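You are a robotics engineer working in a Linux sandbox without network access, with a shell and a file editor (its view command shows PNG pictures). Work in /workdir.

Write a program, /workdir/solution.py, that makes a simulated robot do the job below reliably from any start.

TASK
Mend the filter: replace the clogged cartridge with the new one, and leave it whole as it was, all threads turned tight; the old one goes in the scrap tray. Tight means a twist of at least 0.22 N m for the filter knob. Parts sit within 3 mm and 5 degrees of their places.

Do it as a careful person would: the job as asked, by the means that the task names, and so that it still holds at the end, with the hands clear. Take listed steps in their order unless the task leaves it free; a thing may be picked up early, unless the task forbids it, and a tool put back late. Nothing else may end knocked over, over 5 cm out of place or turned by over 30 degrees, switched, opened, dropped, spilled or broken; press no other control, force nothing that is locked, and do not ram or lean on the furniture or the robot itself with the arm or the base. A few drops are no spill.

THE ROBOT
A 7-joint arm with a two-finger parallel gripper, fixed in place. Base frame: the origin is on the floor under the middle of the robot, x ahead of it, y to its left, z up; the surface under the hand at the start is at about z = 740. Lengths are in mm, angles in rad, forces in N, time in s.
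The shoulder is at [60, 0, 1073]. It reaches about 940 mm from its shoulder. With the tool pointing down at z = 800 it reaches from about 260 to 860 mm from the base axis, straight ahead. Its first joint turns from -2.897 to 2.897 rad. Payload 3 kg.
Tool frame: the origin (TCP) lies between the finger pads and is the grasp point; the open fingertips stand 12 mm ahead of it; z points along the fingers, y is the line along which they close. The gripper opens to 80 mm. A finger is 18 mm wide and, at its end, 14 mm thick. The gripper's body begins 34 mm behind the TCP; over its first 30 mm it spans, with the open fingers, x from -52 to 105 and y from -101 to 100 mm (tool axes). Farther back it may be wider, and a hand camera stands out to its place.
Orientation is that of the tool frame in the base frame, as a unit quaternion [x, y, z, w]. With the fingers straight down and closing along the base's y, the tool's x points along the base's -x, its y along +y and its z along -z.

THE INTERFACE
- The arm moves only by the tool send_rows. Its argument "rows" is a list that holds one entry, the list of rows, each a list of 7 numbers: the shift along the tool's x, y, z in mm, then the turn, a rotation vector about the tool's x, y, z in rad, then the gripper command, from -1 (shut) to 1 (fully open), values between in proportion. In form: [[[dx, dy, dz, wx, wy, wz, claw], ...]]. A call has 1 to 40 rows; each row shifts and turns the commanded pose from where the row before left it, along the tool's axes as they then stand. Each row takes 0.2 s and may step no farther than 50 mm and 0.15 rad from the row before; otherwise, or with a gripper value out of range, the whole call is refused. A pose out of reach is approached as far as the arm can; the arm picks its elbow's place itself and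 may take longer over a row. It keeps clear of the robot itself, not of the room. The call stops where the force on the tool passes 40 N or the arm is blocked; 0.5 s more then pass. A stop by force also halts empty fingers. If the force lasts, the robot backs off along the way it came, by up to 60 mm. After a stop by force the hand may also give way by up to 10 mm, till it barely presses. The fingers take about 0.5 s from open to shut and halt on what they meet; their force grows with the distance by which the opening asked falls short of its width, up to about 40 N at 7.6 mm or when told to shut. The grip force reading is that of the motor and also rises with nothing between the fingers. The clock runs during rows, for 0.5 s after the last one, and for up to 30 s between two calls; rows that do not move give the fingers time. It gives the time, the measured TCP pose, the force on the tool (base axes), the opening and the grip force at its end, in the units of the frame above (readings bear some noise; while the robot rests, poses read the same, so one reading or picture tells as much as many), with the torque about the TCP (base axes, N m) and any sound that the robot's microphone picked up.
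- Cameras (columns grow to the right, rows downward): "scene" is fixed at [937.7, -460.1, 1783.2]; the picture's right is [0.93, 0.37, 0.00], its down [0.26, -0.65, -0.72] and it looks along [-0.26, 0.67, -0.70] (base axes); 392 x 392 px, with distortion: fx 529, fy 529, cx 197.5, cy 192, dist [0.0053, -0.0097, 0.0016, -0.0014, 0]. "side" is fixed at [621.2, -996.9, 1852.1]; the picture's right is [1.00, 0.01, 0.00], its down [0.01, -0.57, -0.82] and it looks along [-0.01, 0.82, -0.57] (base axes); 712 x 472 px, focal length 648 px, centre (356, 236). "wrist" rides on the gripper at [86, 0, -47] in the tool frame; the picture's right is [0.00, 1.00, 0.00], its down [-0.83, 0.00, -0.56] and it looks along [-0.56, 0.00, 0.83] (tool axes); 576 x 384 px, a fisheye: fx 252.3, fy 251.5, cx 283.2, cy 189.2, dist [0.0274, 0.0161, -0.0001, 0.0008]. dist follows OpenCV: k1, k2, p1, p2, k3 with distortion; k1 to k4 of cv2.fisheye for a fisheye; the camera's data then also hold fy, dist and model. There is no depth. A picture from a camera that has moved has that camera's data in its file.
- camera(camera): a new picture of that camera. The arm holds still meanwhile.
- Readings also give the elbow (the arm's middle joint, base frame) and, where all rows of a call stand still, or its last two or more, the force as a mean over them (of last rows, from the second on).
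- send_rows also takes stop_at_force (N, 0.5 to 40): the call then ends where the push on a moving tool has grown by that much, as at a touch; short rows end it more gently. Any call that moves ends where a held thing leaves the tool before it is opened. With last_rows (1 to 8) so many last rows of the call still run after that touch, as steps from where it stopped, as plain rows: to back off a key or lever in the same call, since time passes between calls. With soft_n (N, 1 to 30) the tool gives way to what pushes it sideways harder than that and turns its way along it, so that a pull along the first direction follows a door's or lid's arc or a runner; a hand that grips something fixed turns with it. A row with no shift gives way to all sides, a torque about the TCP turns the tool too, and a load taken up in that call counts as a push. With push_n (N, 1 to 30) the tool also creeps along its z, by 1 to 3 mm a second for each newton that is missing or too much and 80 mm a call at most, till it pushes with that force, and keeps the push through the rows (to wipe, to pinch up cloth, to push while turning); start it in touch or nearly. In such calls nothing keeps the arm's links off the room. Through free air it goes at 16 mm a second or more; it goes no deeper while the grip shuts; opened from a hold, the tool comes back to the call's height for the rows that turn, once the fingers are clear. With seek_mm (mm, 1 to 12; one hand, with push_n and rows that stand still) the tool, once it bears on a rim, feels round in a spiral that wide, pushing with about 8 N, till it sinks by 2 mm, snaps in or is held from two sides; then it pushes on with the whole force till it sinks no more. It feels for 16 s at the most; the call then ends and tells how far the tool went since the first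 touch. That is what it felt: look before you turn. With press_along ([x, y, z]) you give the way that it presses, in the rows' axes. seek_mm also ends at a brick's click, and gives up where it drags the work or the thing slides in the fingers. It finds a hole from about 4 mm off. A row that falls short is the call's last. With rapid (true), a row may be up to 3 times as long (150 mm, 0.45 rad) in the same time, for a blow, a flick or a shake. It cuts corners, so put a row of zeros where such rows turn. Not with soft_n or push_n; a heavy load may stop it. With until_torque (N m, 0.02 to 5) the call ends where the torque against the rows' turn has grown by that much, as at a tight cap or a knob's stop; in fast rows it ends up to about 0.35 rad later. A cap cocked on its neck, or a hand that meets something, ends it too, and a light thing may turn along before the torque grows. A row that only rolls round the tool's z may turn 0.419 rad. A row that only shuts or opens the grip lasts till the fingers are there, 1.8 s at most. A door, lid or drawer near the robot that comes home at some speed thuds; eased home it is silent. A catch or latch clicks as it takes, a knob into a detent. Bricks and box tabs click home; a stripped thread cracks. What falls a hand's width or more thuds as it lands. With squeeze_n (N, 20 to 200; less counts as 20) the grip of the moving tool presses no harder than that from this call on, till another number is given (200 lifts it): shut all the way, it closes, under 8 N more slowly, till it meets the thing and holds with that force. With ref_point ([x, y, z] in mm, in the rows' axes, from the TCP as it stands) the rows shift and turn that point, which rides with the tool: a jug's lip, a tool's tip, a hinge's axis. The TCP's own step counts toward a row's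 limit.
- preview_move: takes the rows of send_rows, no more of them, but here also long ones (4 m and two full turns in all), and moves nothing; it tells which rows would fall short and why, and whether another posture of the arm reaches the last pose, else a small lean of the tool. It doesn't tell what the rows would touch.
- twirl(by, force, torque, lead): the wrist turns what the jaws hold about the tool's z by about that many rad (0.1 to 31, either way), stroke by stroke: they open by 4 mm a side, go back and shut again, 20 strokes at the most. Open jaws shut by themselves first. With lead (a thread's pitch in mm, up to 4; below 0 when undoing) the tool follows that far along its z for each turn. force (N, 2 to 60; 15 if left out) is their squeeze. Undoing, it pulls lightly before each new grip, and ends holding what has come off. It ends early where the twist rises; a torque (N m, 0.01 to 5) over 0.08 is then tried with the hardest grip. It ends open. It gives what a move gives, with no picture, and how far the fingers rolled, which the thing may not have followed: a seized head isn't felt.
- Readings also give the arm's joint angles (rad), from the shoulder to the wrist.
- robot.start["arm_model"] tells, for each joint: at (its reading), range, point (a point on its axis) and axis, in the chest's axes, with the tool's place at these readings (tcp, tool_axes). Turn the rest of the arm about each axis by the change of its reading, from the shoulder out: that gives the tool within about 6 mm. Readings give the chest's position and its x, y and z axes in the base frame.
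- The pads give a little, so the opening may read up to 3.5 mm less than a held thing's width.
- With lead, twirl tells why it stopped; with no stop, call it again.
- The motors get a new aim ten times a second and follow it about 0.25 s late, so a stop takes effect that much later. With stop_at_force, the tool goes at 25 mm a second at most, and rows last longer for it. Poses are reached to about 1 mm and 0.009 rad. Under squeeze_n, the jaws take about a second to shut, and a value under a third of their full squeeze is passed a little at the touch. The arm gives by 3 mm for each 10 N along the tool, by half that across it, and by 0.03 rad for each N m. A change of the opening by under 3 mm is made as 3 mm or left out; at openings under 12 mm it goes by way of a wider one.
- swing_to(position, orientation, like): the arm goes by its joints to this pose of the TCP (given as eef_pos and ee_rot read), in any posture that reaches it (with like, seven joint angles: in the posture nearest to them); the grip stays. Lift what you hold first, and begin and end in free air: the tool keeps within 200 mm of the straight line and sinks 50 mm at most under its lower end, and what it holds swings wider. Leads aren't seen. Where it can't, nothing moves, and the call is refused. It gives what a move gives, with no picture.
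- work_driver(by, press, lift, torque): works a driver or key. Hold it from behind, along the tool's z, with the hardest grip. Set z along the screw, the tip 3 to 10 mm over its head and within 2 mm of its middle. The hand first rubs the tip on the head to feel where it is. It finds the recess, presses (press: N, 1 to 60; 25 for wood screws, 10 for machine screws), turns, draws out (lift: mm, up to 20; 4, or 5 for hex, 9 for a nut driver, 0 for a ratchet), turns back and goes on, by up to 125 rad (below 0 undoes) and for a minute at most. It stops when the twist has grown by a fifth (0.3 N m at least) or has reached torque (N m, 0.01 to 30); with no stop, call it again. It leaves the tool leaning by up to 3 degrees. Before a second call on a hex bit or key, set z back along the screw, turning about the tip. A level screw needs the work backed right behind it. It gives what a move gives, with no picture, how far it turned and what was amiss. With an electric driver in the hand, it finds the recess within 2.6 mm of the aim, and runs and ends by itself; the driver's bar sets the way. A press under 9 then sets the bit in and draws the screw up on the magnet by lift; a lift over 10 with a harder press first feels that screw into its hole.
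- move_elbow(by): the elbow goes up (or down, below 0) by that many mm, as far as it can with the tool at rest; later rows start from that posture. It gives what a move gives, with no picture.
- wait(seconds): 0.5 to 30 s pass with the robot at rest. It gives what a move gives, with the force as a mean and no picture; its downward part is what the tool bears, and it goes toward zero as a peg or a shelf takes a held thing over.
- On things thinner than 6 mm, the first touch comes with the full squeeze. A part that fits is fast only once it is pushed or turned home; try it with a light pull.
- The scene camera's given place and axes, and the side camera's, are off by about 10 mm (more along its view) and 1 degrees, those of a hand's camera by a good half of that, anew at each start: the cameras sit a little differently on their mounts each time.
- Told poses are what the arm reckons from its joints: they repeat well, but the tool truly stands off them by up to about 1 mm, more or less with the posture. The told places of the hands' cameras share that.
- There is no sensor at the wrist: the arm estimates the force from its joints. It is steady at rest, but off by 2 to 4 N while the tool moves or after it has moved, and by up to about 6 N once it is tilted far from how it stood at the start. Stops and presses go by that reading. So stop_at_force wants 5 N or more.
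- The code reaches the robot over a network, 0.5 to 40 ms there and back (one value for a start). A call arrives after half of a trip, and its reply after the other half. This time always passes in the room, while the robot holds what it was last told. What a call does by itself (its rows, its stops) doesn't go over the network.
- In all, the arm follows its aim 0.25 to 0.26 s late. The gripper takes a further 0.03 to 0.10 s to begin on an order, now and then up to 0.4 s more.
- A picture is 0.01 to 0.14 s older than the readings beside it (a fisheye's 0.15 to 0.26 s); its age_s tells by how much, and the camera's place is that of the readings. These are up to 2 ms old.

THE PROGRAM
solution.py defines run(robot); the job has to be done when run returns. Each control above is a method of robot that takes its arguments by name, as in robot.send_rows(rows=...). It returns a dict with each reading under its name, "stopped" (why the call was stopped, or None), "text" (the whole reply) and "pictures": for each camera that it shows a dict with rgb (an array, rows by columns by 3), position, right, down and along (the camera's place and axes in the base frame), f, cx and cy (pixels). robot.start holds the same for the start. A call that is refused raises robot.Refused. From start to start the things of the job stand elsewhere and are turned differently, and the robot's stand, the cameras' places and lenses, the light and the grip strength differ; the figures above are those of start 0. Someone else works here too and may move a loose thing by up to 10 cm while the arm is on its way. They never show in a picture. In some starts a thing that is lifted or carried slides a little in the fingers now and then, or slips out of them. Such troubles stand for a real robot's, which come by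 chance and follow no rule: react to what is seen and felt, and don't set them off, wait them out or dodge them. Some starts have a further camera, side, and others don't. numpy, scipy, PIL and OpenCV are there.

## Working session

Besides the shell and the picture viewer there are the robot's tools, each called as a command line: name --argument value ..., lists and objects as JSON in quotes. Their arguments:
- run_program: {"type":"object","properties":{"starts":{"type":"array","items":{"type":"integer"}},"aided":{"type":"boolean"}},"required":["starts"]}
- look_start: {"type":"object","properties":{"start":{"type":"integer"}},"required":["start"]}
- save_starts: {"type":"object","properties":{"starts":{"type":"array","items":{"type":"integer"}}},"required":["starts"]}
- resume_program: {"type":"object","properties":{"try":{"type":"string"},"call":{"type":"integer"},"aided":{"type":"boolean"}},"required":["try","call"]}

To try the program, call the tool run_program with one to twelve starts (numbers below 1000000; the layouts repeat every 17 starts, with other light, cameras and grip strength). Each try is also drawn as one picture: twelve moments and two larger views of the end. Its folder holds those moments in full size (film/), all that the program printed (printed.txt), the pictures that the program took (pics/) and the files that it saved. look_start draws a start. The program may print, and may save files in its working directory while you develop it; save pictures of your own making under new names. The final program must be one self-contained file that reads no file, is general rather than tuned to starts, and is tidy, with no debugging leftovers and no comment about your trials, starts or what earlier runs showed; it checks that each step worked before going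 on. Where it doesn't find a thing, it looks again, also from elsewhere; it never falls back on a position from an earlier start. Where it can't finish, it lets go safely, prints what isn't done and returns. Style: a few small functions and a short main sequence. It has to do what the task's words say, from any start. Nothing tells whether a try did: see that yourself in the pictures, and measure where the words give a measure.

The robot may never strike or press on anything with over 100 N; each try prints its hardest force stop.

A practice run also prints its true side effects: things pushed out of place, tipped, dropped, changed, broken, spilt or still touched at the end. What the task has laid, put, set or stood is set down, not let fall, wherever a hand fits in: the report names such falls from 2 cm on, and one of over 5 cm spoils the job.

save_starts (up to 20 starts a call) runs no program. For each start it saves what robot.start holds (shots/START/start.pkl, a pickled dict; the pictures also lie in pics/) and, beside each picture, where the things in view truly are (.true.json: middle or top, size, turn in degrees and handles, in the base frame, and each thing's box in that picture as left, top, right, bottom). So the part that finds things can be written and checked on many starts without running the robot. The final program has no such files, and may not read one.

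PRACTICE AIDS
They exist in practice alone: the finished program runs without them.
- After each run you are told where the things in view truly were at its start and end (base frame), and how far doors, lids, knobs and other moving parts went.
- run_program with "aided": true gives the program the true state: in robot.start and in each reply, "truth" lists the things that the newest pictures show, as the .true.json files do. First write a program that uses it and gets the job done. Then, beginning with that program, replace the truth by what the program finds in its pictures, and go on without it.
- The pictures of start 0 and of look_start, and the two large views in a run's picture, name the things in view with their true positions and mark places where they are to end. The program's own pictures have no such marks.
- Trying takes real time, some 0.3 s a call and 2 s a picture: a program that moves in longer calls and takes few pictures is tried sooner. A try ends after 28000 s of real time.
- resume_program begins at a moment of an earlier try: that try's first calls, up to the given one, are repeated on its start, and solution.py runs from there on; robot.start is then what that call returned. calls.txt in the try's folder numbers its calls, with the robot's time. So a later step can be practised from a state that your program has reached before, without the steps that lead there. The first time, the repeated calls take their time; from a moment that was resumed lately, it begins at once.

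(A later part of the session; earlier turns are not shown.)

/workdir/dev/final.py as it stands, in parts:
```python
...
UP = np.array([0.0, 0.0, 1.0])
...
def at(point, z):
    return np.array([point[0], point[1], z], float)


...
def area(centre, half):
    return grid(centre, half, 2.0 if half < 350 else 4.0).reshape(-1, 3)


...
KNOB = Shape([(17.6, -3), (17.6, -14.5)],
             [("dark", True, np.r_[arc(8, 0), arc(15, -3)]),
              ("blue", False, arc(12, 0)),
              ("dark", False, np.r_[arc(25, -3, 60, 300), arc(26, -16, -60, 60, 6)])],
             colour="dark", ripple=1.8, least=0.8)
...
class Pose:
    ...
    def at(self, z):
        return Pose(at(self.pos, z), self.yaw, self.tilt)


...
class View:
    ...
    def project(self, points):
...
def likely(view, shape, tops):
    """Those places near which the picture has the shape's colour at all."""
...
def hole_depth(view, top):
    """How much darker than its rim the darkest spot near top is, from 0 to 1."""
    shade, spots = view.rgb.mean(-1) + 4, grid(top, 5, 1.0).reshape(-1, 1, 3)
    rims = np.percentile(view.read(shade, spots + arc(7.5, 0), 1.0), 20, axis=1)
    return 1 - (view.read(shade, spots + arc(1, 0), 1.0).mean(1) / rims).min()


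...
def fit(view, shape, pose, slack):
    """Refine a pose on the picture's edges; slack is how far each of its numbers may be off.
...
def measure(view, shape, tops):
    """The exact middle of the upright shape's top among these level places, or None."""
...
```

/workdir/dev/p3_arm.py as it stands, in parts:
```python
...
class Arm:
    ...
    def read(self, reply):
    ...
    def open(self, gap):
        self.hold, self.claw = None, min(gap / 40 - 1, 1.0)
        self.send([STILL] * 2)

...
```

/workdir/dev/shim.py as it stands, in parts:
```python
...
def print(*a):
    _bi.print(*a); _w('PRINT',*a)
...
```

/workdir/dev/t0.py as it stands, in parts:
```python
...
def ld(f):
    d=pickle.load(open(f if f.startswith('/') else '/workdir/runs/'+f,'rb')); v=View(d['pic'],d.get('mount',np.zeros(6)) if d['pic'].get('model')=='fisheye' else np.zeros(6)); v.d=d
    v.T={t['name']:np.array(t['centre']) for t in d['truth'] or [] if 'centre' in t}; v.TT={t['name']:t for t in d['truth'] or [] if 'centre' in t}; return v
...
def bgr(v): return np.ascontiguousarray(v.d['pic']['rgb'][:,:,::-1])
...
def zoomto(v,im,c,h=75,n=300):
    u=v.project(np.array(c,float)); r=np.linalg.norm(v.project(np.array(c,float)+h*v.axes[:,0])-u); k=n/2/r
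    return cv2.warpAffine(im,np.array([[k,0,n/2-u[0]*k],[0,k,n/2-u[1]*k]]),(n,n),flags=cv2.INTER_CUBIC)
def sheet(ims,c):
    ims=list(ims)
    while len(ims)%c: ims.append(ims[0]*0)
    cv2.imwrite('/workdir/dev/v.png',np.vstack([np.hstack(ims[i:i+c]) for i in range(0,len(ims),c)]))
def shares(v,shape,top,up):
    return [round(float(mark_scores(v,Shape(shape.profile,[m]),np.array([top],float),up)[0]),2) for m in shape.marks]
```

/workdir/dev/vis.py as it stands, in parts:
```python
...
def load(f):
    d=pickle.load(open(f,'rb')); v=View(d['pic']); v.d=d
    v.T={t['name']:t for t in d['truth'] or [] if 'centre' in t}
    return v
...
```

```bash
cd /workdir/dev && export OMP_NUM_THREADS=1 && grep -n "TRUE" ../runs/014_start19/log.txt | cut -c1-200 | head -20; cat > t11.py <<'E'
exec(open('/workdir/dev/t0.py').read())
ims=[]
for f in ['013_start1/c054','013_start1/c058','013_start1/c094','013_start10/c055','013_start10/c092','013_start10/c096']:
    v=ld(f+'.pkl'); c=v.T['filter knob']; top=at(c,762)
    print(f,v.project(top).round(),v.finger_row,len(likely(v,KNOB,area(top,10))),shares(v,KNOB,top,UP),fit(v,KNOB,top,(5,5,0,0,0)))
    ims.append(zoomto(v,bgr(v),c,45))
for f in sorted(glob.glob('/workdir/runs/014_start19/c0[4-7]*.pkl'))[:12]:
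    v=ld(f); c=np.array([489,-498,751.]); top=measure(v,KNOB,area(at(c,762),60))
    print(f[-8:],(v.pos-c).round(),top,None if top is None else hole_depth(v,top),shares(v,KNOB,at(c,762),UP)); ims.append(zoomto(v,bgr(v),c,45))
sheet(ims,6)
E
python t11.py
```

```text
4:     TRUE N[648.0, -582.0, 789.0] y177.0 t0 H[610.0, -435.0, 818.0] y-90.0 t0 K[610.0, -435.0, 883.0] y-90.0 t0 O[610.0, -435.0, 813.0] y-90.0 t0
6:     TRUE N[648.0, -582.0, 789.0] y177.0 t0 H[610.0, -435.0, 818.0] y-90.0 t0 K[610.0, -435.0, 883.0] y-90.0 t0 O[610.0, -435.0, 813.0] y-90.0 t0
9:     TRUE N[648.0, -582.0, 789.0] y177.0 t0 H[610.0, -435.0, 818.0] y-90.0 t0 K[610.0, -435.0, 883.0] y-90.0 t0 O[610.0, -435.0, 813.0] y-90.0 t0 T[508.0, -151.0, 752.0] y-74.0 t0
13:     TRUE N[648.0, -582.0, 789.0] y177.0 t0 H[610.0, -435.0, 818.0] y-90.0 t0 K[610.0, -435.0, 883.0] y-90.0 t0 O[610.0, -435.0, 813.0] y-90.0 t0 T[508.0, -151.0, 752.0] y-74.0 t0
16:     TRUE N[648.0, -582.0, 789.0] y177.0 t0 H[610.0, -435.0, 818.0] y-90.0 t0 K[610.0, -435.0, 883.0] y-90.0 t0 O[610.0, -435.0, 813.0] y-90.0 t0 T[508.0, -151.0, 752.0] y-74.0 t0
19:     TRUE N[648.0, -582.0, 789.0] y177.0 t0 H[610.0, -435.0, 818.0] y-90.0 t0 K[610.0, -435.0, 883.0] y-90.0 t0 O[610.0, -435.0, 813.0] y-90.0 t0 T[508.0, -151.0, 752.0] y-74.0 t0
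22:     TRUE N[648.0, -582.0, 789.0] y177.0 t0 H[610.0, -435.0, 818.0] y-90.0 t0 K[610.0, -435.0, 883.0] y-90.0 t0 O[610.0, -435.0, 813.0] y-90.0 t0 T[508.0, -151.0, 752.0] y-74.0 t0
25:     TRUE N[648.0, -582.0, 789.0] y177.0 t0 H[610.0, -435.0, 818.0] y-90.0 t0 K[610.0, -435.0, 883.0] y-90.0 t0 O[610.0, -435.0, 813.0] y-90.0 t0 T[508.0, -151.0, 752.0] y-74.0 t0
28:     TRUE N[648.0, -582.0, 789.0] y177.0 t0 H[610.0, -435.0, 818.0] y-90.0 t0 K[610.0, -435.0, 883.0] y-90.0 t0 O[610.0, -435.0, 813.0] y-90.0 t0 T[508.0, -151.0, 752.0] y-74.0 t0
31:     TRUE N[648.0, -582.0, 789.0] y177.0 t0 H[610.0, -435.0, 818.0] y-90.0 t0 K[610.0, -435.0, 883.0] y-90.0 t0 O[610.0, -435.0, 813.0] y-90.0 t0 T[508.0, -151.0, 752.0] y-74.0 t0
34:     TRUE N[648.0, -582.0, 789.0] y177.0 t0 H[610.0, -435.0, 818.0] y-90.0 t0 K[610.0, -435.0, 883.0] y-90.0 t0 O[610.0, -435.0, 813.0] y-90.0 t0 T[508.0, -151.0, 752.0] y-74.0 t0
40:     TRUE N[648.0, -582.0, 789.0] y177.0 t0 H[610.0, -435.0, 818.0] y-90.0 t0 K[610.0, -435.0, 883.0] y-90.0 t0 O[610.0, -435.0, 813.0] y-90.0 t0 T[508.0, -151.0, 752.0] y-74.0 t0
48:     TRUE N[648.0, -582.0, 789.0] y177.0 t0 H[610.0, -435.0, 818.0] y-90.0 t0 K[610.0, -435.0, 883.0] y-90.0 t0 O[610.0, -435.0, 813.0] y-90.0 t0 T[508.0, -151.0, 752.0] y-74.0 t0
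56:     TRUE N[648.0, -582.0, 789.0] y177.0 t0 H[610.0, -435.0, 818.0] y-90.0 t0 K[610.0, -435.0, 883.0] y-90.0 t0 O[610.0, -435.0, 813.0] y-90.0 t0 T[508.0, -151.0, 752.0] y-74.0 t0
72:     TRUE N[648.0, -582.0, 789.0] y177.0 t0 H[610.0, -435.0, 818.0] y-90.0 t0 K[433.0, -500.0, 1003.0] y75.0 t1 O[610.0, -435.0, 813.0] y-90.0 t0 T[508.0, -151.0, 752.0] y-74.0 t0
013_start1/c054 [219. -43.] 257.105 0 [0.0, 1.0, 1.0] (array([350., 363., 762.,   0.,   0.]), np.float64(0.0))
013_start1/c058 [131. -22.] 257.105 0 [0.0, 1.0, 1.0] (array([350., 363., 762.,   0.,   0.]), np.float64(0.0))
013_start1/c094 [323. -77.] 257.105 0 [0.0, 1.0, 1.0] (array([350., 363., 762.,   0.,   0.]), np.float64(0.0))
013_start10/c055 [155.  28.] 257.105 121 [0.62, 1.0, 0.94] (array([638.5,  56.7, 762. ,   0. ,   0. ]), np.float64(0.75))
013_start10/c092 [262. -50.] 257.105 0 [0.0, 1.0, 1.0] (array([639.,  55., 762.,   0.,   0.]), np.float64(0.0))
013_start10/c096 [ 243. -225.] 257.105 0 [0.0, 1.0, 1.0] (array([639.,  55., 762.,   0.,   0.]), np.float64(0.0))
c043.pkl [-111.   67.  305.] None None [0.0, 1.0, 1.0]
c048.pkl [-112.   67.  305.] [ 489.3 -498.2  762. ] 0.8018968 [0.96, 1.0, 1.0]
c050.pkl [ 50. 116. 306.] None None [0.49, 1.0, 0.99]
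c054.pkl [ 49. 116. 219.] None None [0.38, 1.0, 0.99]
c062.pkl [-128.  194.  305.] None None [0.67, 1.0, 0.96]
c070.pkl [ 49. 116. 305.] None None [0.5, 1.0, 1.0]
c074.pkl [ 49. 114. 209.] None None [0.41, 1.0, 1.0]
```

View /workdir/dev/v.png

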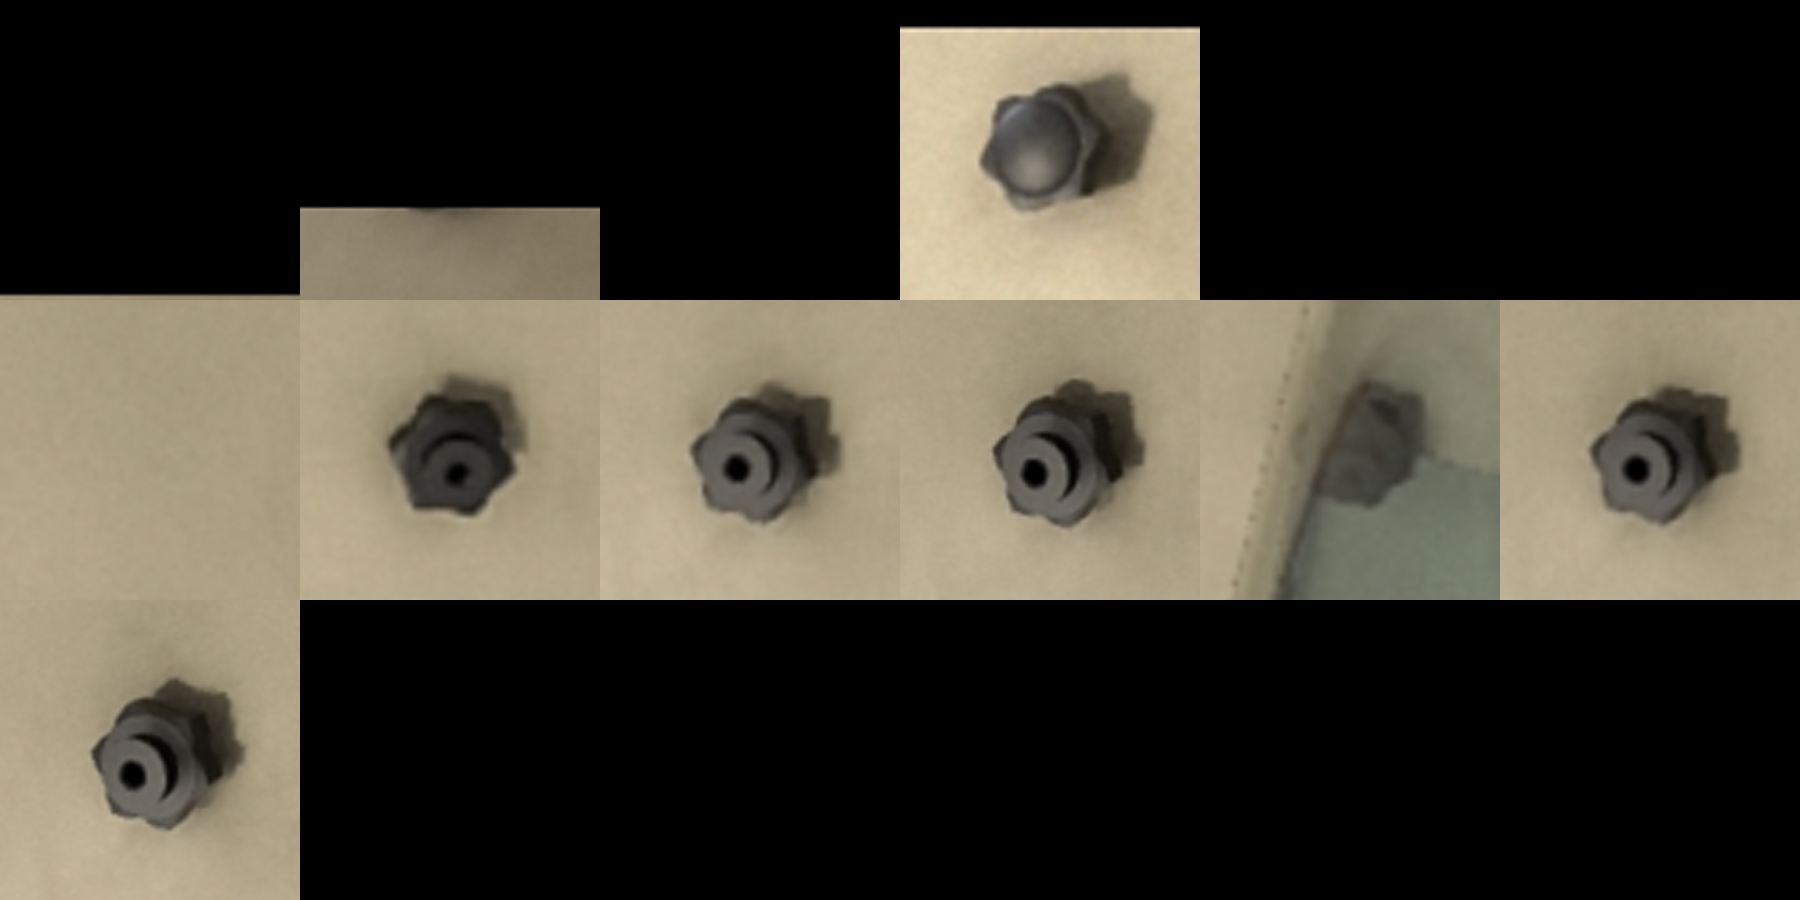

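```bash
cd /workdir/dev && grep -n "TRUE" ../runs/014_start19/log.txt | cut -c1-200 | sed -n 16,22p; python - <<'E'
import pickle
d=pickle.load(open('/workdir/runs/014_start19/c048.pkl','rb')); print([t for t in d['truth'] if 'knob' in t['name']])
E
```

```text
[]
```

run_program --starts '[0,6,8,18,19,20,23,25,14,27]' --aided true

```text
start 0: the program ran to its end; ended at 712 s after 185 calls; force stops 0; side effects: none; picture: runs/017_start0/film.png
truly, at the start (base frame, mm): cartridge middle [816.0, 221.0, 789.0], turned -83.0 degrees; clear filter housing middle [704.0, 301.0, 818.0], turned -45.0 degrees; filter knob middle [704.0, 301.0, 883.0], turned -45.0 degrees; clogged cartridge middle [704.0, 301.0, 813.0], turned -45.0 degrees; scrap tray top [509.0, 391.0, 744.0], turned -55.0 degrees; scrap tray middle [509.0, 391.0, 752.0], turned -55.0 degrees
truly, at the end (base frame, mm): cartridge middle [704.0, 301.0, 813.0], turned -115.0 degrees; clear filter housing middle [704.0, 302.0, 818.0], turned -44.0 degrees; filter knob middle [704.0, 301.0, 883.0], turned -80.0 degrees; clogged cartridge middle [509.0, 394.0, 793.0], turned -40.0 degrees; scrap tray top [509.0, 391.0, 744.0], turned -55.0 degrees; filter base middle [711.0, 296.0, 813.0], turned -46.0 degrees; scrap tray middle [509.0, 391.0, 752.0], turned -55.0 degrees; filter leaflet middle [961.0, 445.0, 873.0], turned -45.0 degrees; torch canister middle [905.0, 85.0, 775.0], turned -45.0 degrees; syrup caddy leaflet middle [722.0, 687.0, 873.0], turned 135.0 degrees
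The filter has its new cartridge and is closed tight; the old one is in the tray.

start 6: the program ran to its end; ended at 730 s after 188 calls; force stops 0; side effects: none; picture: runs/017_start6/film.png
truly, at the start (base frame, mm): cartridge middle [741.0, 55.0, 789.0], turned 23.0 degrees; clear filter housing middle [774.0, 230.0, 818.0], turned -45.0 degrees; filter knob middle [774.0, 230.0, 883.0], turned -45.0 degrees; clogged cartridge middle [774.0, 230.0, 813.0], turned -45.0 degrees; scrap tray top [596.0, 343.0, 744.0], turned -16.0 degrees
truly, at the end (base frame, mm): cartridge middle [776.0, 229.0, 813.0], turned 21.0 degrees; clear filter housing middle [775.0, 229.0, 818.0], turned -53.0 degrees; filter knob middle [776.0, 229.0, 883.0], turned -75.0 degrees; clogged cartridge middle [598.0, 349.0, 793.0], turned -32.0 degrees; scrap tray top [596.0, 343.0, 744.0], turned -16.0 degrees; filter base middle [783.0, 224.0, 813.0], turned -49.0 degrees; scrap tray middle [596.0, 343.0, 752.0], turned -16.0 degrees; filter leaflet middle [1032.0, 374.0, 873.0], turned -45.0 degrees; torch canister middle [976.0, 14.0, 775.0], turned -45.0 degrees; syrup caddy leaflet middle [793.0, 616.0, 873.0], turned 135.0 degrees
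The filter has its new cartridge and is closed tight; the old one is in the tray.

start 8: the program ran to its end; ended at 758 s after 201 calls; force stops 0; side effects: none; picture: runs/017_start8/film.png
truly, at the start (base frame, mm): cartridge middle [914.0, 79.0, 789.0], turned -120.0 degrees; clear filter housing middle [810.0, 194.0, 818.0], turned -45.0 degrees; filter knob middle [810.0, 194.0, 883.0], turned -45.0 degrees; clogged cartridge middle [810.0, 194.0, 813.0], turned -45.0 degrees; scrap tray top [653.0, 317.0, 744.0], turned -34.0 degrees; scrap tray middle [653.0, 317.0, 752.0], turned -34.0 degrees
truly, at the end (base frame, mm): cartridge middle [810.0, 195.0, 813.0], turned -116.0 degrees; clear filter housing middle [810.0, 195.0, 818.0], turned -45.0 degrees; filter knob middle [810.0, 194.0, 883.0], turned -109.0 degrees; clogged cartridge middle [657.0, 321.0, 793.0], turned -42.0 degrees; scrap tray top [653.0, 317.0, 744.0], turned -34.0 degrees; filter base middle [817.0, 189.0, 813.0], turned -46.0 degrees; scrap tray middle [653.0, 317.0, 752.0], turned -34.0 degrees; filter leaflet middle [1067.0, 338.0, 873.0], turned -45.0 degrees; torch canister middle [1011.0, -21.0, 775.0], turned -45.0 degrees; syrup caddy leaflet middle [828.0, 581.0, 873.0], turned 135.0 degrees
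screw knob on: the knob slipped out of the fingers
screw knob on: the knob slipped out of the fingers
The filter has its new cartridge and is closed tight; the old one is in the tray.

start 18: the program ran to its end; ended at 799 s after 224 calls; force stops 0; side effects: none; picture: runs/017_start18/film.png
truly, at the start (base frame, mm): cartridge middle [588.0, 543.0, 789.0], turned 37.0 degrees; clear filter housing middle [385.0, 548.0, 818.0], turned -45.0 degrees; filter knob middle [385.0, 548.0, 883.0], turned -45.0 degrees; clogged cartridge middle [385.0, 548.0, 813.0], turned -45.0 degrees; scrap tray top [144.0, 606.0, 744.0], turned -21.0 degrees; filter base middle [393.0, 543.0, 813.0], turned -45.0 degrees; scrap tray middle [144.0, 606.0, 752.0], turned -21.0 degrees
truly, at the end (base frame, mm): cartridge middle [386.0, 548.0, 813.0], turned 21.0 degrees; clear filter housing middle [386.0, 547.0, 818.0], turned -16.0 degrees; filter knob middle [386.0, 548.0, 883.0], turned -72.0 degrees; clogged cartridge middle [145.0, 611.0, 793.0], turned 2.0 degrees; scrap tray top [144.0, 606.0, 744.0], turned -21.0 degrees; filter base middle [393.0, 542.0, 813.0], turned -45.0 degrees; filter leaflet middle [643.0, 692.0, 873.0], turned -45.0 degrees; scrap tray middle [144.0, 606.0, 752.0], turned -21.0 degrees; torch canister middle [587.0, 332.0, 775.0], turned -45.0 degrees; syrup caddy leaflet middle [404.0, 934.0, 873.0], turned 135.0 degrees
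scrap old cartridge: the clogged cartridge slipped out of the fingers
The filter has its new cartridge and is closed tight; the old one is in the tray.

start 19: the program ran to its end; ended at 747 s after 191 calls; force stops 0; side effects: none; picture: runs/017_start19/film.png
truly, at the start (base frame, mm): cartridge middle [648.0, -582.0, 789.0], turned 177.0 degrees; clear filter housing middle [610.0, -435.0, 818.0], turned -90.0 degrees; filter knob middle [610.0, -435.0, 883.0], turned -90.0 degrees; clogged cartridge middle [610.0, -435.0, 813.0], turned -90.0 degrees; scrap tray top [508.0, -151.0, 744.0], turned -74.0 degrees
truly, at the end (base frame, mm): cartridge middle [608.0, -437.0, 813.0], turned -176.0 degrees; clear filter housing middle [608.0, -436.0, 818.0], turned -88.0 degrees; filter knob middle [608.0, -436.0, 883.0], turned -109.0 degrees; clogged cartridge middle [513.0, -149.0, 793.0], turned -90.0 degrees; scrap tray top [508.0, -151.0, 744.0], turned -74.0 degrees; filter base middle [610.0, -445.0, 813.0], turned -89.0 degrees; filter leaflet middle [894.0, -515.0, 873.0], turned -90.0 degrees; torch canister middle [600.0, -730.0, 775.0], turned -90.0 degrees; scrap tray middle [508.0, -151.0, 752.0], turned -74.0 degrees; syrup caddy leaflet middle [896.0, -175.0, 873.0], turned 90.0 degrees
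The filter has its new cartridge and is closed tight; the old one is in the tray.

start 20: the program ran to its end; ended at 684 s after 171 calls; force stops 0; side effects: none; picture: runs/017_start20/film.png
truly, at the start (base frame, mm): cartridge middle [902.0, 18.0, 789.0], turned -39.0 degrees; clear filter housing middle [774.0, 159.0, 818.0], turned -45.0 degrees; filter knob middle [774.0, 159.0, 883.0], turned -45.0 degrees; clogged cartridge middle [774.0, 159.0, 813.0], turned -45.0 degrees; scrap tray top [586.0, 430.0, 744.0], turned -77.0 degrees; filter base middle [782.0, 154.0, 813.0], turned -45.0 degrees
truly, at the end (base frame, mm): cartridge middle [773.0, 158.0, 813.0], turned -39.0 degrees; clear filter housing middle [774.0, 159.0, 818.0], turned -46.0 degrees; filter knob middle [774.0, 158.0, 883.0], turned -65.0 degrees; clogged cartridge middle [589.0, 433.0, 793.0], turned -38.0 degrees; scrap tray top [586.0, 430.0, 744.0], turned -77.0 degrees; filter base middle [781.0, 153.0, 813.0], turned -46.0 degrees; filter leaflet middle [1031.0, 303.0, 873.0], turned -45.0 degrees; torch canister middle [976.0, -57.0, 775.0], turned -45.0 degrees; scrap tray middle [586.0, 430.0, 752.0], turned -77.0 degrees; syrup caddy leaflet middle [793.0, 545.0, 873.0], turned 135.0 degrees
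The filter has its new cartridge and is closed tight; the old one is in the tray.

start 23: the program ran to its end; ended at 720 s after 189 calls; force stops 0; side effects: none; picture: runs/017_start23/film.png
truly, at the start (base frame, mm): cartridge middle [741.0, 55.0, 789.0], turned 23.0 degrees; clear filter housing middle [774.0, 230.0, 818.0], turned -45.0 degrees; filter knob middle [774.0, 230.0, 883.0], turned -45.0 degrees; clogged cartridge middle [774.0, 230.0, 813.0], turned -45.0 degrees; scrap tray top [596.0, 343.0, 744.0], turned -16.0 degrees
truly, at the end (base frame, mm): cartridge middle [775.0, 228.0, 813.0], turned 26.0 degrees; clear filter housing middle [775.0, 228.0, 818.0], turned -48.0 degrees; filter knob middle [775.0, 229.0, 883.0], turned -70.0 degrees; clogged cartridge middle [595.0, 348.0, 793.0], turned -41.0 degrees; scrap tray top [596.0, 343.0, 744.0], turned -16.0 degrees; filter base middle [782.0, 224.0, 813.0], turned -45.0 degrees; scrap tray middle [596.0, 343.0, 752.0], turned -16.0 degrees; filter leaflet middle [1032.0, 374.0, 873.0], turned -45.0 degrees; torch canister middle [976.0, 14.0, 775.0], turned -45.0 degrees; syrup caddy leaflet middle [793.0, 616.0, 873.0], turned 135.0 degrees
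take housing off: the housing slipped out of the fingers
The filter has its new cartridge and is closed tight; the old one is in the tray.

start 25: the program ran to its end; ended at 468 s after 161 calls; force stops 0; side effects: none; picture: runs/017_start25/film.png
truly, at the start (base frame, mm): cartridge middle [914.0, 79.0, 789.0], turned -120.0 degrees; clear filter housing middle [810.0, 194.0, 818.0], turned -45.0 degrees; filter knob middle [810.0, 194.0, 883.0], turned -45.0 degrees; clogged cartridge middle [810.0, 194.0, 813.0], turned -45.0 degrees; scrap tray top [653.0, 317.0, 744.0], turned -34.0 degrees
truly, at the end (base frame, mm): cartridge middle [832.0, 67.0, 762.0], turned 84.0 degrees; clear filter housing middle [782.0, 23.0, 794.0], turned -46.0 degrees; filter knob middle [671.0, 95.0, 751.0], turned -53.0 degrees; clogged cartridge middle [651.0, 325.0, 793.0], turned -40.0 degrees; scrap tray top [653.0, 317.0, 744.0], turned -34.0 degrees; filter base middle [816.0, 189.0, 813.0], turned -43.0 degrees; torch canister middle [1011.0, -21.0, 775.0], turned -45.0 degrees; torch basket middle [1071.0, -89.0, 775.0], turned -45.0 degrees; filter leaflet middle [1067.0, 338.0, 873.0], turned -45.0 degrees; scrap tray middle [653.0, 317.0, 752.0], turned -34.0 degrees; bamboo stem middle [1110.0, -163.0, 785.0], turned -45.0 degrees
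fit new cartridge: the new cartridge slipped out of the fingers
fit new cartridge: there is no room for the hand with the new cartridge
fit new cartridge: there is no room for the hand with the new cartridge
fit new cartridge: there is no room for the hand with the new cartridge
fit new cartridge: there is no room for the hand with the new cartridge
fit new cartridge: there is no room for the hand with the new cartridge
fit new cartridge: there is no room for the hand with the new cartridge
fit new cartridge: there is no room for the hand with the new cartridge
fit new cartridge: there is no room for the hand with the new cartridge
fit new cartridge: there is no room for the hand with the new cartridge
Not done: fit new cartridge, put housing on, screw knob on

start 14: the program ran to its end; ended at 727 s after 193 calls; force stops 0; side effects: none; picture: runs/017_start14/film.png
truly, at the start (base frame, mm): cartridge middle [550.0, 683.0, 789.0], turned -31.0 degrees; clear filter housing middle [385.0, 610.0, 818.0], turned 0.0 degrees; filter knob middle [385.0, 610.0, 883.0], turned 0.0 degrees; clogged cartridge middle [385.0, 610.0, 813.0], turned 0.0 degrees; scrap tray top [99.0, 563.0, 744.0], turned -23.0 degrees; scrap tray middle [99.0, 563.0, 752.0], turned -23.0 degrees
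truly, at the end (base frame, mm): cartridge middle [384.0, 610.0, 813.0], turned -28.0 degrees; clear filter housing middle [384.0, 609.0, 818.0], turned -4.0 degrees; filter knob middle [383.0, 609.0, 883.0], turned -85.0 degrees; clogged cartridge middle [103.0, 566.0, 793.0], turned 3.0 degrees; scrap tray top [99.0, 563.0, 744.0], turned -23.0 degrees; filter base middle [392.0, 611.0, 813.0], turned -5.0 degrees; filter leaflet middle [465.0, 894.0, 873.0], turned 0.0 degrees; torch canister middle [680.0, 600.0, 775.0], turned 0.0 degrees; scrap tray middle [99.0, 563.0, 752.0], turned -23.0 degrees; syrup caddy leaflet middle [125.0, 896.0, 873.0], turned -180.0 degrees
The filter has its new cartridge and is closed tight; the old one is in the tray.

start 27: the program ran to its end; ended at 781 s after 205 calls; force stops 0; side effects: none; picture: runs/017_start27/film.png
truly, at the start (base frame, mm): cartridge middle [866.0, 98.0, 789.0], turned -3.0 degrees; clear filter housing middle [704.0, 230.0, 818.0], turned -45.0 degrees; filter knob middle [704.0, 230.0, 883.0], turned -45.0 degrees; clogged cartridge middle [704.0, 230.0, 813.0], turned -45.0 degrees; scrap tray top [579.0, 479.0, 744.0], turned -72.0 degrees
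truly, at the end (base frame, mm): cartridge middle [704.0, 230.0, 813.0], turned -14.0 degrees; clear filter housing middle [704.0, 231.0, 818.0], turned -47.0 degrees; filter knob middle [704.0, 230.0, 883.0], turned -128.0 degrees; clogged cartridge middle [582.0, 483.0, 793.0], turned -23.0 degrees; scrap tray top [579.0, 479.0, 744.0], turned -72.0 degrees; filter base middle [712.0, 225.0, 813.0], turned -49.0 degrees; filter leaflet middle [961.0, 374.0, 873.0], turned -45.0 degrees; torch canister middle [905.0, 14.0, 775.0], turned -45.0 degrees; scrap tray middle [579.0, 479.0, 752.0], turned -72.0 degrees; syrup caddy leaflet middle [722.0, 616.0, 873.0], turned 135.0 degrees
screw knob on: the knob does not stay in view
The filter has its new cartridge and is closed tight; the old one is in the tray.
```

```bash
cd /workdir/dev && python sum.py 017; grep -h "low_way" ../runs/017_start{0,18,25}/log.txt | cut -c1-220; grep -n -B14 -A32 "slipped" ../runs/017_start25/log.txt | cut -c1-240
```

```text
017_start0 real 811 s, cpu 6 twists [-0.01, 0.2, 0.28, 0.31, 0.45, 0.55]
   unscrew:0.0,-6.1/-0.3 take_hous:0.7,-8.8/0.6 scrap_old:0.4,-7.1/0.5 fit_new_c:-0.6,-6.3/6.1 put_housi:0.8,-8.3/0.6 screw_kno:0.3,-5.4/0.0
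017_start6 real 779 s, cpu 7 twists [0.32, 0.33, 0.25, 0.52]
   unscrew:0.0,-6.1/-0.3 take_hous:0.2,-7.5/-0.0 scrap_old:0.8,-6.4/0.6 fit_new_c:0.1,-6.8/0.9 put_housi:0.4,-9.2/0.2 screw_kno:-0.2,-5.6/0.0
017_start8 real 818 s, cpu 8 twists [0.27, 0.42, 0.6]
   unscrew:-0.0,-6.1/0.1 take_hous:0.1,-7.9/0.0 scrap_old:-0.2,-6.0/1.0 fit_new_c:2.9,-6.3/-29.7 put_housi:0.2,-8.6/0.4 screw_kno:-0.0,-5.8/0.1
   #133 send 36r [-154.6   70.1 -161.6] c-1.00  t468.3 [715.0, 125.1, 830.4] F [-1.6, -0.3, 2.1] Tz 0.04 gap 5.2 STOP stopped in row 14: the held thing left the tool
  PRINT screw knob on: the knob slipped out of the fingers
   #146 send 31r [-118.2   53.1 -161. ] c-1.00  t493.7 [706.3, 117.5, 805.8] F [0.4, 1.7, -1.8] Tz 0.05 gap 21.2 STOP stopped in row 5: the held thing left the tool
  PRINT screw knob on: the knob slipped out of the fingers
017_start14 real 808 s, cpu 7 twists [0.12, 0.37, -0.13, 0.35, 0.26, 0.36, 0.46]
   unscrew:-0.0,-6.1/0.1 take_hous:0.3,-8.6/0.4 scrap_old:-0.1,-7.1/0.6 fit_new_c:-3.6,-6.7/20.6 put_housi:0.7,-7.8/0.4 screw_kno:0.1,-5.0/0.1
017_start18 real 883 s, cpu 9 twists [0.24, 0.3, 0.34, 0.48]
   unscrew:0.0,-6.1/-0.2 take_hous:-1.0,-7.7/-0.3 scrap_old:-0.7,-6.3/0.4 fit_new_c:-3.2,-5.2/20.8 put_housi:2.4,6.1/15.4 put_housi:2.7,6.2/15.1 put_housi:2.9,5.5/15.0 put_housi:4.0,4.1/14.1 screw_kno:0.3,-6.0/0.4
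   #76 send 40r [ 83.8 115.1 -16.3] c-1.00  t314.8 [385.9, 547.0, 911.5] F [0.0, -1.1, -0.4] Tz -0.03 gap 12.0 STOP stopped in row 5: the held thing left the tool
  PRINT scrap old cartridge: the clogged cartridge slipped out of the fingers
   seek put_housing_on   #148 send 4r [0. 0. 0.] c-1.00 {'push_n': 8, 'seek_mm': 5, 'press_along': [0.2583375276550056, 0.0034641928340639477, 0.9660485087060109]} t500.3 [381.1, 551.3, 898.8] F [-0.3, -1.2, 0.6] Tz 0.38 gap 55.2  the tool went since the first touch: [-5.2, 2.7, -79.0]
   seek put_housing_on STOP stopped in row 4: it sank and bears again, or is held from two sides the tool went since the first touch: [4.9, -1.6, -19.4]
017_start19 real 799 s, cpu 7 twists [0.26, 0.2, 0.38, 0.29, 0.27, 0.61]
   unscrew:0.2,-6.1/-0.4 take_hous:0.0,-8.1/0.5 scrap_old:0.5,-7.6/1.3 fit_new_c:-0.6,-6.5/16.1 put_housi:0.4,-8.3/0.0 screw_kno:-0.1,-5.8/-0.0 screw_kno:-0.1,-5.8/-0.0
   seek screw_knob_on   #141 send 4r [0. 0. 0.] c-1.00 {'push_n': 8, 'seek_mm': 5, 'press_along': [0.0010013321114816416, -0.0026442362943916407, 0.9999960026662216]} t495.0 [609.3, -434.0, 892.7] F [-0.9, 0.6, 8.8] Tz 0.01 gap 35.9  the tool went since the first touch: [-0.7, 0.9, -1.5]
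017_start20 real 708 s, cpu 6 twists [0.31, 0.29, 0.6]
   unscrew:-0.0,-6.2/0.1 take_hous:0.4,-8.8/0.2 scrap_old:0.6,-6.9/0.5 fit_new_c:2.6,-6.4/-18.9 put_housi:0.4,-8.2/0.4 screw_kno:0.1,-6.3/-0.2
017_start23 real 762 s, cpu 7 twists [0.08, 0.6, 0.43]
   unscrew:-0.1,-6.1/0.6 take_hous:0.6,-8.3/-0.0 scrap_old:-0.3,-6.4/0.6 fit_new_c:1.0,-5.8/0.7 put_housi:0.2,-8.0/-0.1 screw_kno:0.1,-6.3/0.2
   #57 send 40r [  27.8 -116.5  -79.9] c-1.00  t281.5 [775.0, 229.2, 925.0] F [-0.5, 1.0, -0.3] Tz 0.04 gap 27.3 STOP stopped in row 6: the held thing left the tool
  PRINT take housing off: the housing slipped out of the fingers
017_start25 real 486 s, cpu 17 twists []
   unscrew:0.1,-6.1/-0.4 take_hous:-0.4,-7.9/0.3 scrap_old:0.1,-6.5/0.2
   #96 send 39r [   2.6 -138.7 -176.4] c-1.00  t365.2 [912.6, 78.8, 913.3] F [-1.0, -1.1, -0.7] Tz -0.04 gap 13.9 STOP stopped in row 8: the held thing left the tool
  PRINT fit new cartridge: the new cartridge slipped out of the fingers
  PRINT fit new cartridge: there is no room for the hand with the new cartridge
  PRINT fit new cartridge: there is no room for the hand with the new cartridge
  PRINT fit new cartridge: there is no room for the hand with the new cartridge
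  PRINT fit new cartridge: there is no room for the hand with the new cartridge
  PRINT fit new cartridge: there is no room for the hand with the new cartridge
  PRINT fit new cartridge: there is no room for the hand with the new cartridge
  PRINT fit new cartridge: there is no room for the hand with the new cartridge
  PRINT fit new cartridge: there is no room for the hand with the new cartridge
  PRINT fit new cartridge: there is no room for the hand with the new cartridge
  PRINT Not done: fit new cartridge, put housing on, screw knob on
017_start27 real 822 s, cpu 11 twists [0.32, 0.32, 0.35, 0.46]
   unscrew:0.0,-6.1/-0.3 take_hous:0.4,-8.3/0.9 scrap_old:-0.3,-6.8/0.8 fit_new_c:1.8,-5.7/-14.1 put_housi:0.3,-8.8/0.5 screw_kno:-0.1,-6.6/0.3 screw_kno:-0.1,-6.6/0.3
  PRINT screw knob on: the knob does not stay in view
   seek screw_knob_on STOP stopped in row 4: it sank and bears again, or is held from two sides the tool went since the first touch: [-3.1, 0.2, -8.0]
   = low_way . Pose([603.1 158.9 755.9] yaw-az 190 tilt -0) -> 177 177 177 177 163 163 116 116 110 110 96 96 77 31 
   = low_way . Pose([723.5 111.1 839.9] yaw-az 10 tilt 0) -> 261 261 261 261 261 237 153 148 148 127 127 115 115 115 115 
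   = low_way . Pose([509.1 391.3 856.9] yaw-az -10 tilt 0) -> 253 253 253 253 253 207 207 207 207 207 132 132 132 132 132 132 132 
   = low_way . Pose([703.1 299.1 856.6] yaw-az 10 tilt 5) -> 208 208 215 215 215 215 215 254 254 254 254 
   = low_way . Pose([703.9 300.1 864.4] yaw-az -10 tilt 0) -> 115 115 115 115 115 127 148 148 153 237 261 261 261 261 261 
   = low_way . Pose([703.1 299.7 894.6] yaw-az -10 tilt 0) -> 32 32 81 81 81 113 113 159 164 164 178 178 178 178 
   = low_way . Pose([285.7 407.3 755.9] yaw-az 190 tilt -0) -> 177 177 177 177 163 163 116 113 102 102 97 97 78 31 
   = low_way . Pose([425.3 378.8 840.3] yaw-az 0 tilt -0) -> 261 261 261 261 261 237 149 148 148 115 115 115 115 115 
   = low_way . Pose([149.2 607.4 858.1] yaw-az -40 tilt 0) -> 254 254 254 254 208 208 208 208 208 133 133 133 133 133 133 133 133 133 133 
   = low_way . Pose([148.8 606.9 857.1] yaw-az -40 tilt 0) -> 253 253 253 253 207 207 207 207 207 132 132 132 132 132 132 132 132 132 132 
   = low_way . Pose([386.3 547.1 856.1] yaw-az -30 tilt 20) -> 207 207 207 207 207 208 214 214 214 214 214 214 253 253 253 253 
   = low_way . Pose([386.6 547.6 864.1] yaw-az -20 tilt 0) -> 115 115 115 115 115 148 148 149 237 261 261 261 261 261 
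   = low_way . Pose([385.1 547.3 878.5] yaw-az 0 tilt 15) -> 158 158 158 179 232 232 232 232 253 268 268 268 268 268 
   = low_way . Pose([385.8 546.7 894. ] yaw-az 0 tilt 0) -> 31 31 102 113 116 163 163 177 177 177 177 
   = low_way . Pose([669.7  94.7 755.9] yaw-az 190 tilt -0) -> 177 177 177 177 163 163 116 115 110 110 96 96 77 31 
   = low_way . Pose([781.8  22.7 840.3] yaw-az 10 tilt 0) -> 261 261 261 261 261 237 149 148 148 127 127 115 115 115 
   = low_way . Pose([656.2 319.8 857.2] yaw-az -10 tilt -0) -> 253 253 253 253 253 207 207 207 207 207 207 132 132 132 132 132 
   = low_way . Pose([808.  194.4 855.3] yaw-az 180 tilt -25) -> 206 206 206 206 206 206 213 213 252 252 252 252 252 
155-  #89 send 4r [-0.4 -0.3  0.8] c0.65  t354.4 [914.2, 79.4, 887.7] F [-1.8, -2.5, 0.2] Tz 0.22 gap 65.9  
156-  #90 camera wrist
157-     TRUE N[914.0, 79.0, 789.0] y-120.0 t0 H[782.0, 23.0, 794.0] y-46.0 t0 K[671.0, 95.0, 751.0] y-53.0 t0 O[651.0, 325.0, 793.0] y-40.0 t0 T[653.0, 317.0, 752.0] y-34.0 t0
158-   = spot_on_table . new cartridge . -> ([913.56  79.02 838.  ],[0. 0. 1.]) 
159-  #91 send 4r [-9.3  0.2 18.5] c0.65  t355.8 [913.1, 78.8, 867.4] F [1.7, -1.9, -1.3] Tz -0.01 gap 65.9  
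160-  #92 send 4r [ 0.3 -0.1  0.6] c0.65  t357.1 [914.4, 79.1, 866.4] F [0.8, -2.0, -1.0] Tz 0.11 gap 65.9  
161-  #93 send 4r [-0.5 -0.1 -0.9] c0.65  t358.4 [913.5, 79.1, 867.8] F [1.9, -2.2, -1.1] Tz -0.02 gap 65.9  
162-  #94 send 12r [-15.2   0.1  32.4] c0.65 {'stop_at_force': 7} t361.3 [912.6, 79.0, 831.7] F [0.3, -0.7, 1.8] Tz 0.17 gap 65.9  
163->> grasp . Hold(new cartridge [ 2.5 -0.  -5.4] tilt -25 turn 0)
164-  #95 send 2r [0. 0. 0.] c-1.00 {'squeeze_n': 25} t363.0 [913.1, 78.8, 831.3] F [1.2, -0.3, -1.6] Tz 0.03 gap 43.1  
165->> put_on_rod .
166-   = choose . new cartridge . -> (Pose([808.  194.4 855.3] yaw-az 180 tilt -25)) 
167-   = low_way . Pose([808.  194.4 855.3] yaw-az 180 tilt -25) -> 206 206 206 206 206 206 213 213 252 252 252 252 252 
168-  #96 send 39r [   2.6 -138.7 -176.4] c-1.00  t365.2 [912.6, 78.8, 913.3] F [-1.0, -1.1, -0.7] Tz -0.04 gap 13.9 STOP stopped in row 8: the held thing left the tool 
169:PRINT fit new cartridge: the new cartridge slipped out of the fingers
170->> free_hand .
171-  #97 send 2r [0. 0. 0.] c-0.10  t366.3 [912.7, 78.7, 913.0] F [-0.2, 0.8, 0.3] Tz -0.03 gap 36.3  
172-  #98 send 7r [ 40.1  -0.1 -86.1] c-0.10  t368.2 [912.6, 78.9, 1008.1] F [1.4, -0.8, -1.7] Tz 0.0 gap 36.3  
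173->> fit_new_cartridge .
174-  #99 send 37r [ -4.9  47.1 -17.5] c-0.10  t376.1 [831.9, 72.0, 1008.1] F [-0.3, -0.7, -0.5] Tz -0.12 gap 36.3  
175-  #100 camera wrist
176-     TRUE N[832.0, 67.0, 762.0] y84.0 t90 H[782.0, 23.0, 794.0] y-46.0 t0 K[671.0, 95.0, 751.0] y-53.0 t0 O[651.0, 325.0, 793.0] y-40.0 t0 T[653.0, 317.0, 752.0] y-34.0 t0
177-   = spot_lying . LYING_NEW [..] -> (0.6075621980320366,[880.1   62.48 762.  ],[ 0.99 -0.14  0.  ]) 
178-   = spot_on_table . new cartridge . -> ([783.01  75.83 762.  ],[-0.99  0.14 -0.  ]) 
179-   = spot_tray . [650.71 325.   765.  ] 220 -> None 
180-  #101 send 2r [0. 0. 0.] c0.65  t377.9 [831.9, 72.0, 1008.1] F [-0.4, -0.8, -0.3] Tz -0.1 gap 66.3  
181-  #102 send 16r [ 0.7 -2.8 78.1] c0.65 {'stop_at_force': 7} t381.6 [832.0, 67.8, 929.4] F [0.0, -0.1, -0.6] Tz 0.01 gap 66.3  
182-  #103 send 4r [ 0.3  1.4 -0.6] c0.65  t382.9 [831.7, 69.6, 930.5] F [-1.6, -1.0, -0.1] Tz 0.1 gap 66.3  
183-  #104 camera wrist
184-     TRUE N[832.0, 67.0, 762.0] y84.0 t90 H[782.0, 23.0, 794.0] y-46.0 t0 K[671.0, 95.0, 751.0] y-53.0 t0 O[651.0, 325.0, 793.0] y-40.0 t0 T[653.0, 317.0, 752.0] y-34.0 t0
185-   = spot_lying . LYING_NEW [..] -> (0.6221371453894879,[880.28  62.36 762.  ],[ 0.99 -0.14  0.  ]) 
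186-   = spot_on_table . new cartridge . -> ([783.19  75.67 762.  ],[-0.99  0.14 -0.  ]) 
187-PRINT fit new cartridge: there is no room for the hand with the new cartridge
188->> free_hand .
189-  #105 send 6r [ -0.2  -0.  -77.5] c0.65  t385.4 [831.6, 70.2, 1007.2] F [0.5, -0.8, 1.4] Tz 0.05 gap 66.3  
190->> fit_new_cartridge .
191-  #106 send 4r [-0.  -1.2 -0.8] c0.65  t386.6 [832.2, 68.2, 1008.3] F [-1.2, -1.5, -0.7] Tz 0.03 gap 66.3  
192-  #107 camera wrist
193-     TRUE N[832.0, 67.0, 762.0] y84.0 t90 H[782.0, 23.0, 794.0] y-46.0 t0 K[671.0, 95.0, 751.0] y-53.0 t0 O[651.0, 325.0, 793.0] y-40.0 t0 T[653.0, 317.0, 752.0] y-34.0 t0
194-   = spot_lying . LYING_NEW [..] -> (0.5492326023738763,[783.15  75.65 762.  ],[-0.99  0.13  0.  ]) 
195-   = spot_on_table . new cartridge . -> ([783.15  75.65 762.  ],[-0.99  0.13  0.  ]) 
196-   = spot_tray . [650.71 325.   765.  ] 220 -> None 
197-  #108 send 2r [0. 0. 0.] c0.65  t388.2 [832.2, 68.2, 1008.4] F [-1.1, -1.3, -0.6] Tz 0.03 gap 66.3  
198-  #109 send 16r [ 0.1  1.  78.4] c0.65 {'stop_at_force': 7} t391.9 [831.8, 70.0, 929.8] F [0.5, -1.1, -0.9] Tz 0.15 gap 66.3  
199-  #110 send 4r [ 0.2 -0.9 -0.2] c0.65  t393.2 [832.0, 68.7, 930.3] F [-1.5, -1.9, -1.1] Tz 0.06 gap 66.3  
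200-  #111 camera wrist
201-     TRUE N[832.0, 67.0, 762.0] y84.0 t90 H[782.0, 23.0, 794.0] y-46.0 t0 K[671.0, 95.0, 751.0] y-53.0 t0 O[651.0, 325.0, 793.0] y-40.0 t0 T[653.0, 317.0, 752.0] y-34.0 t0
```

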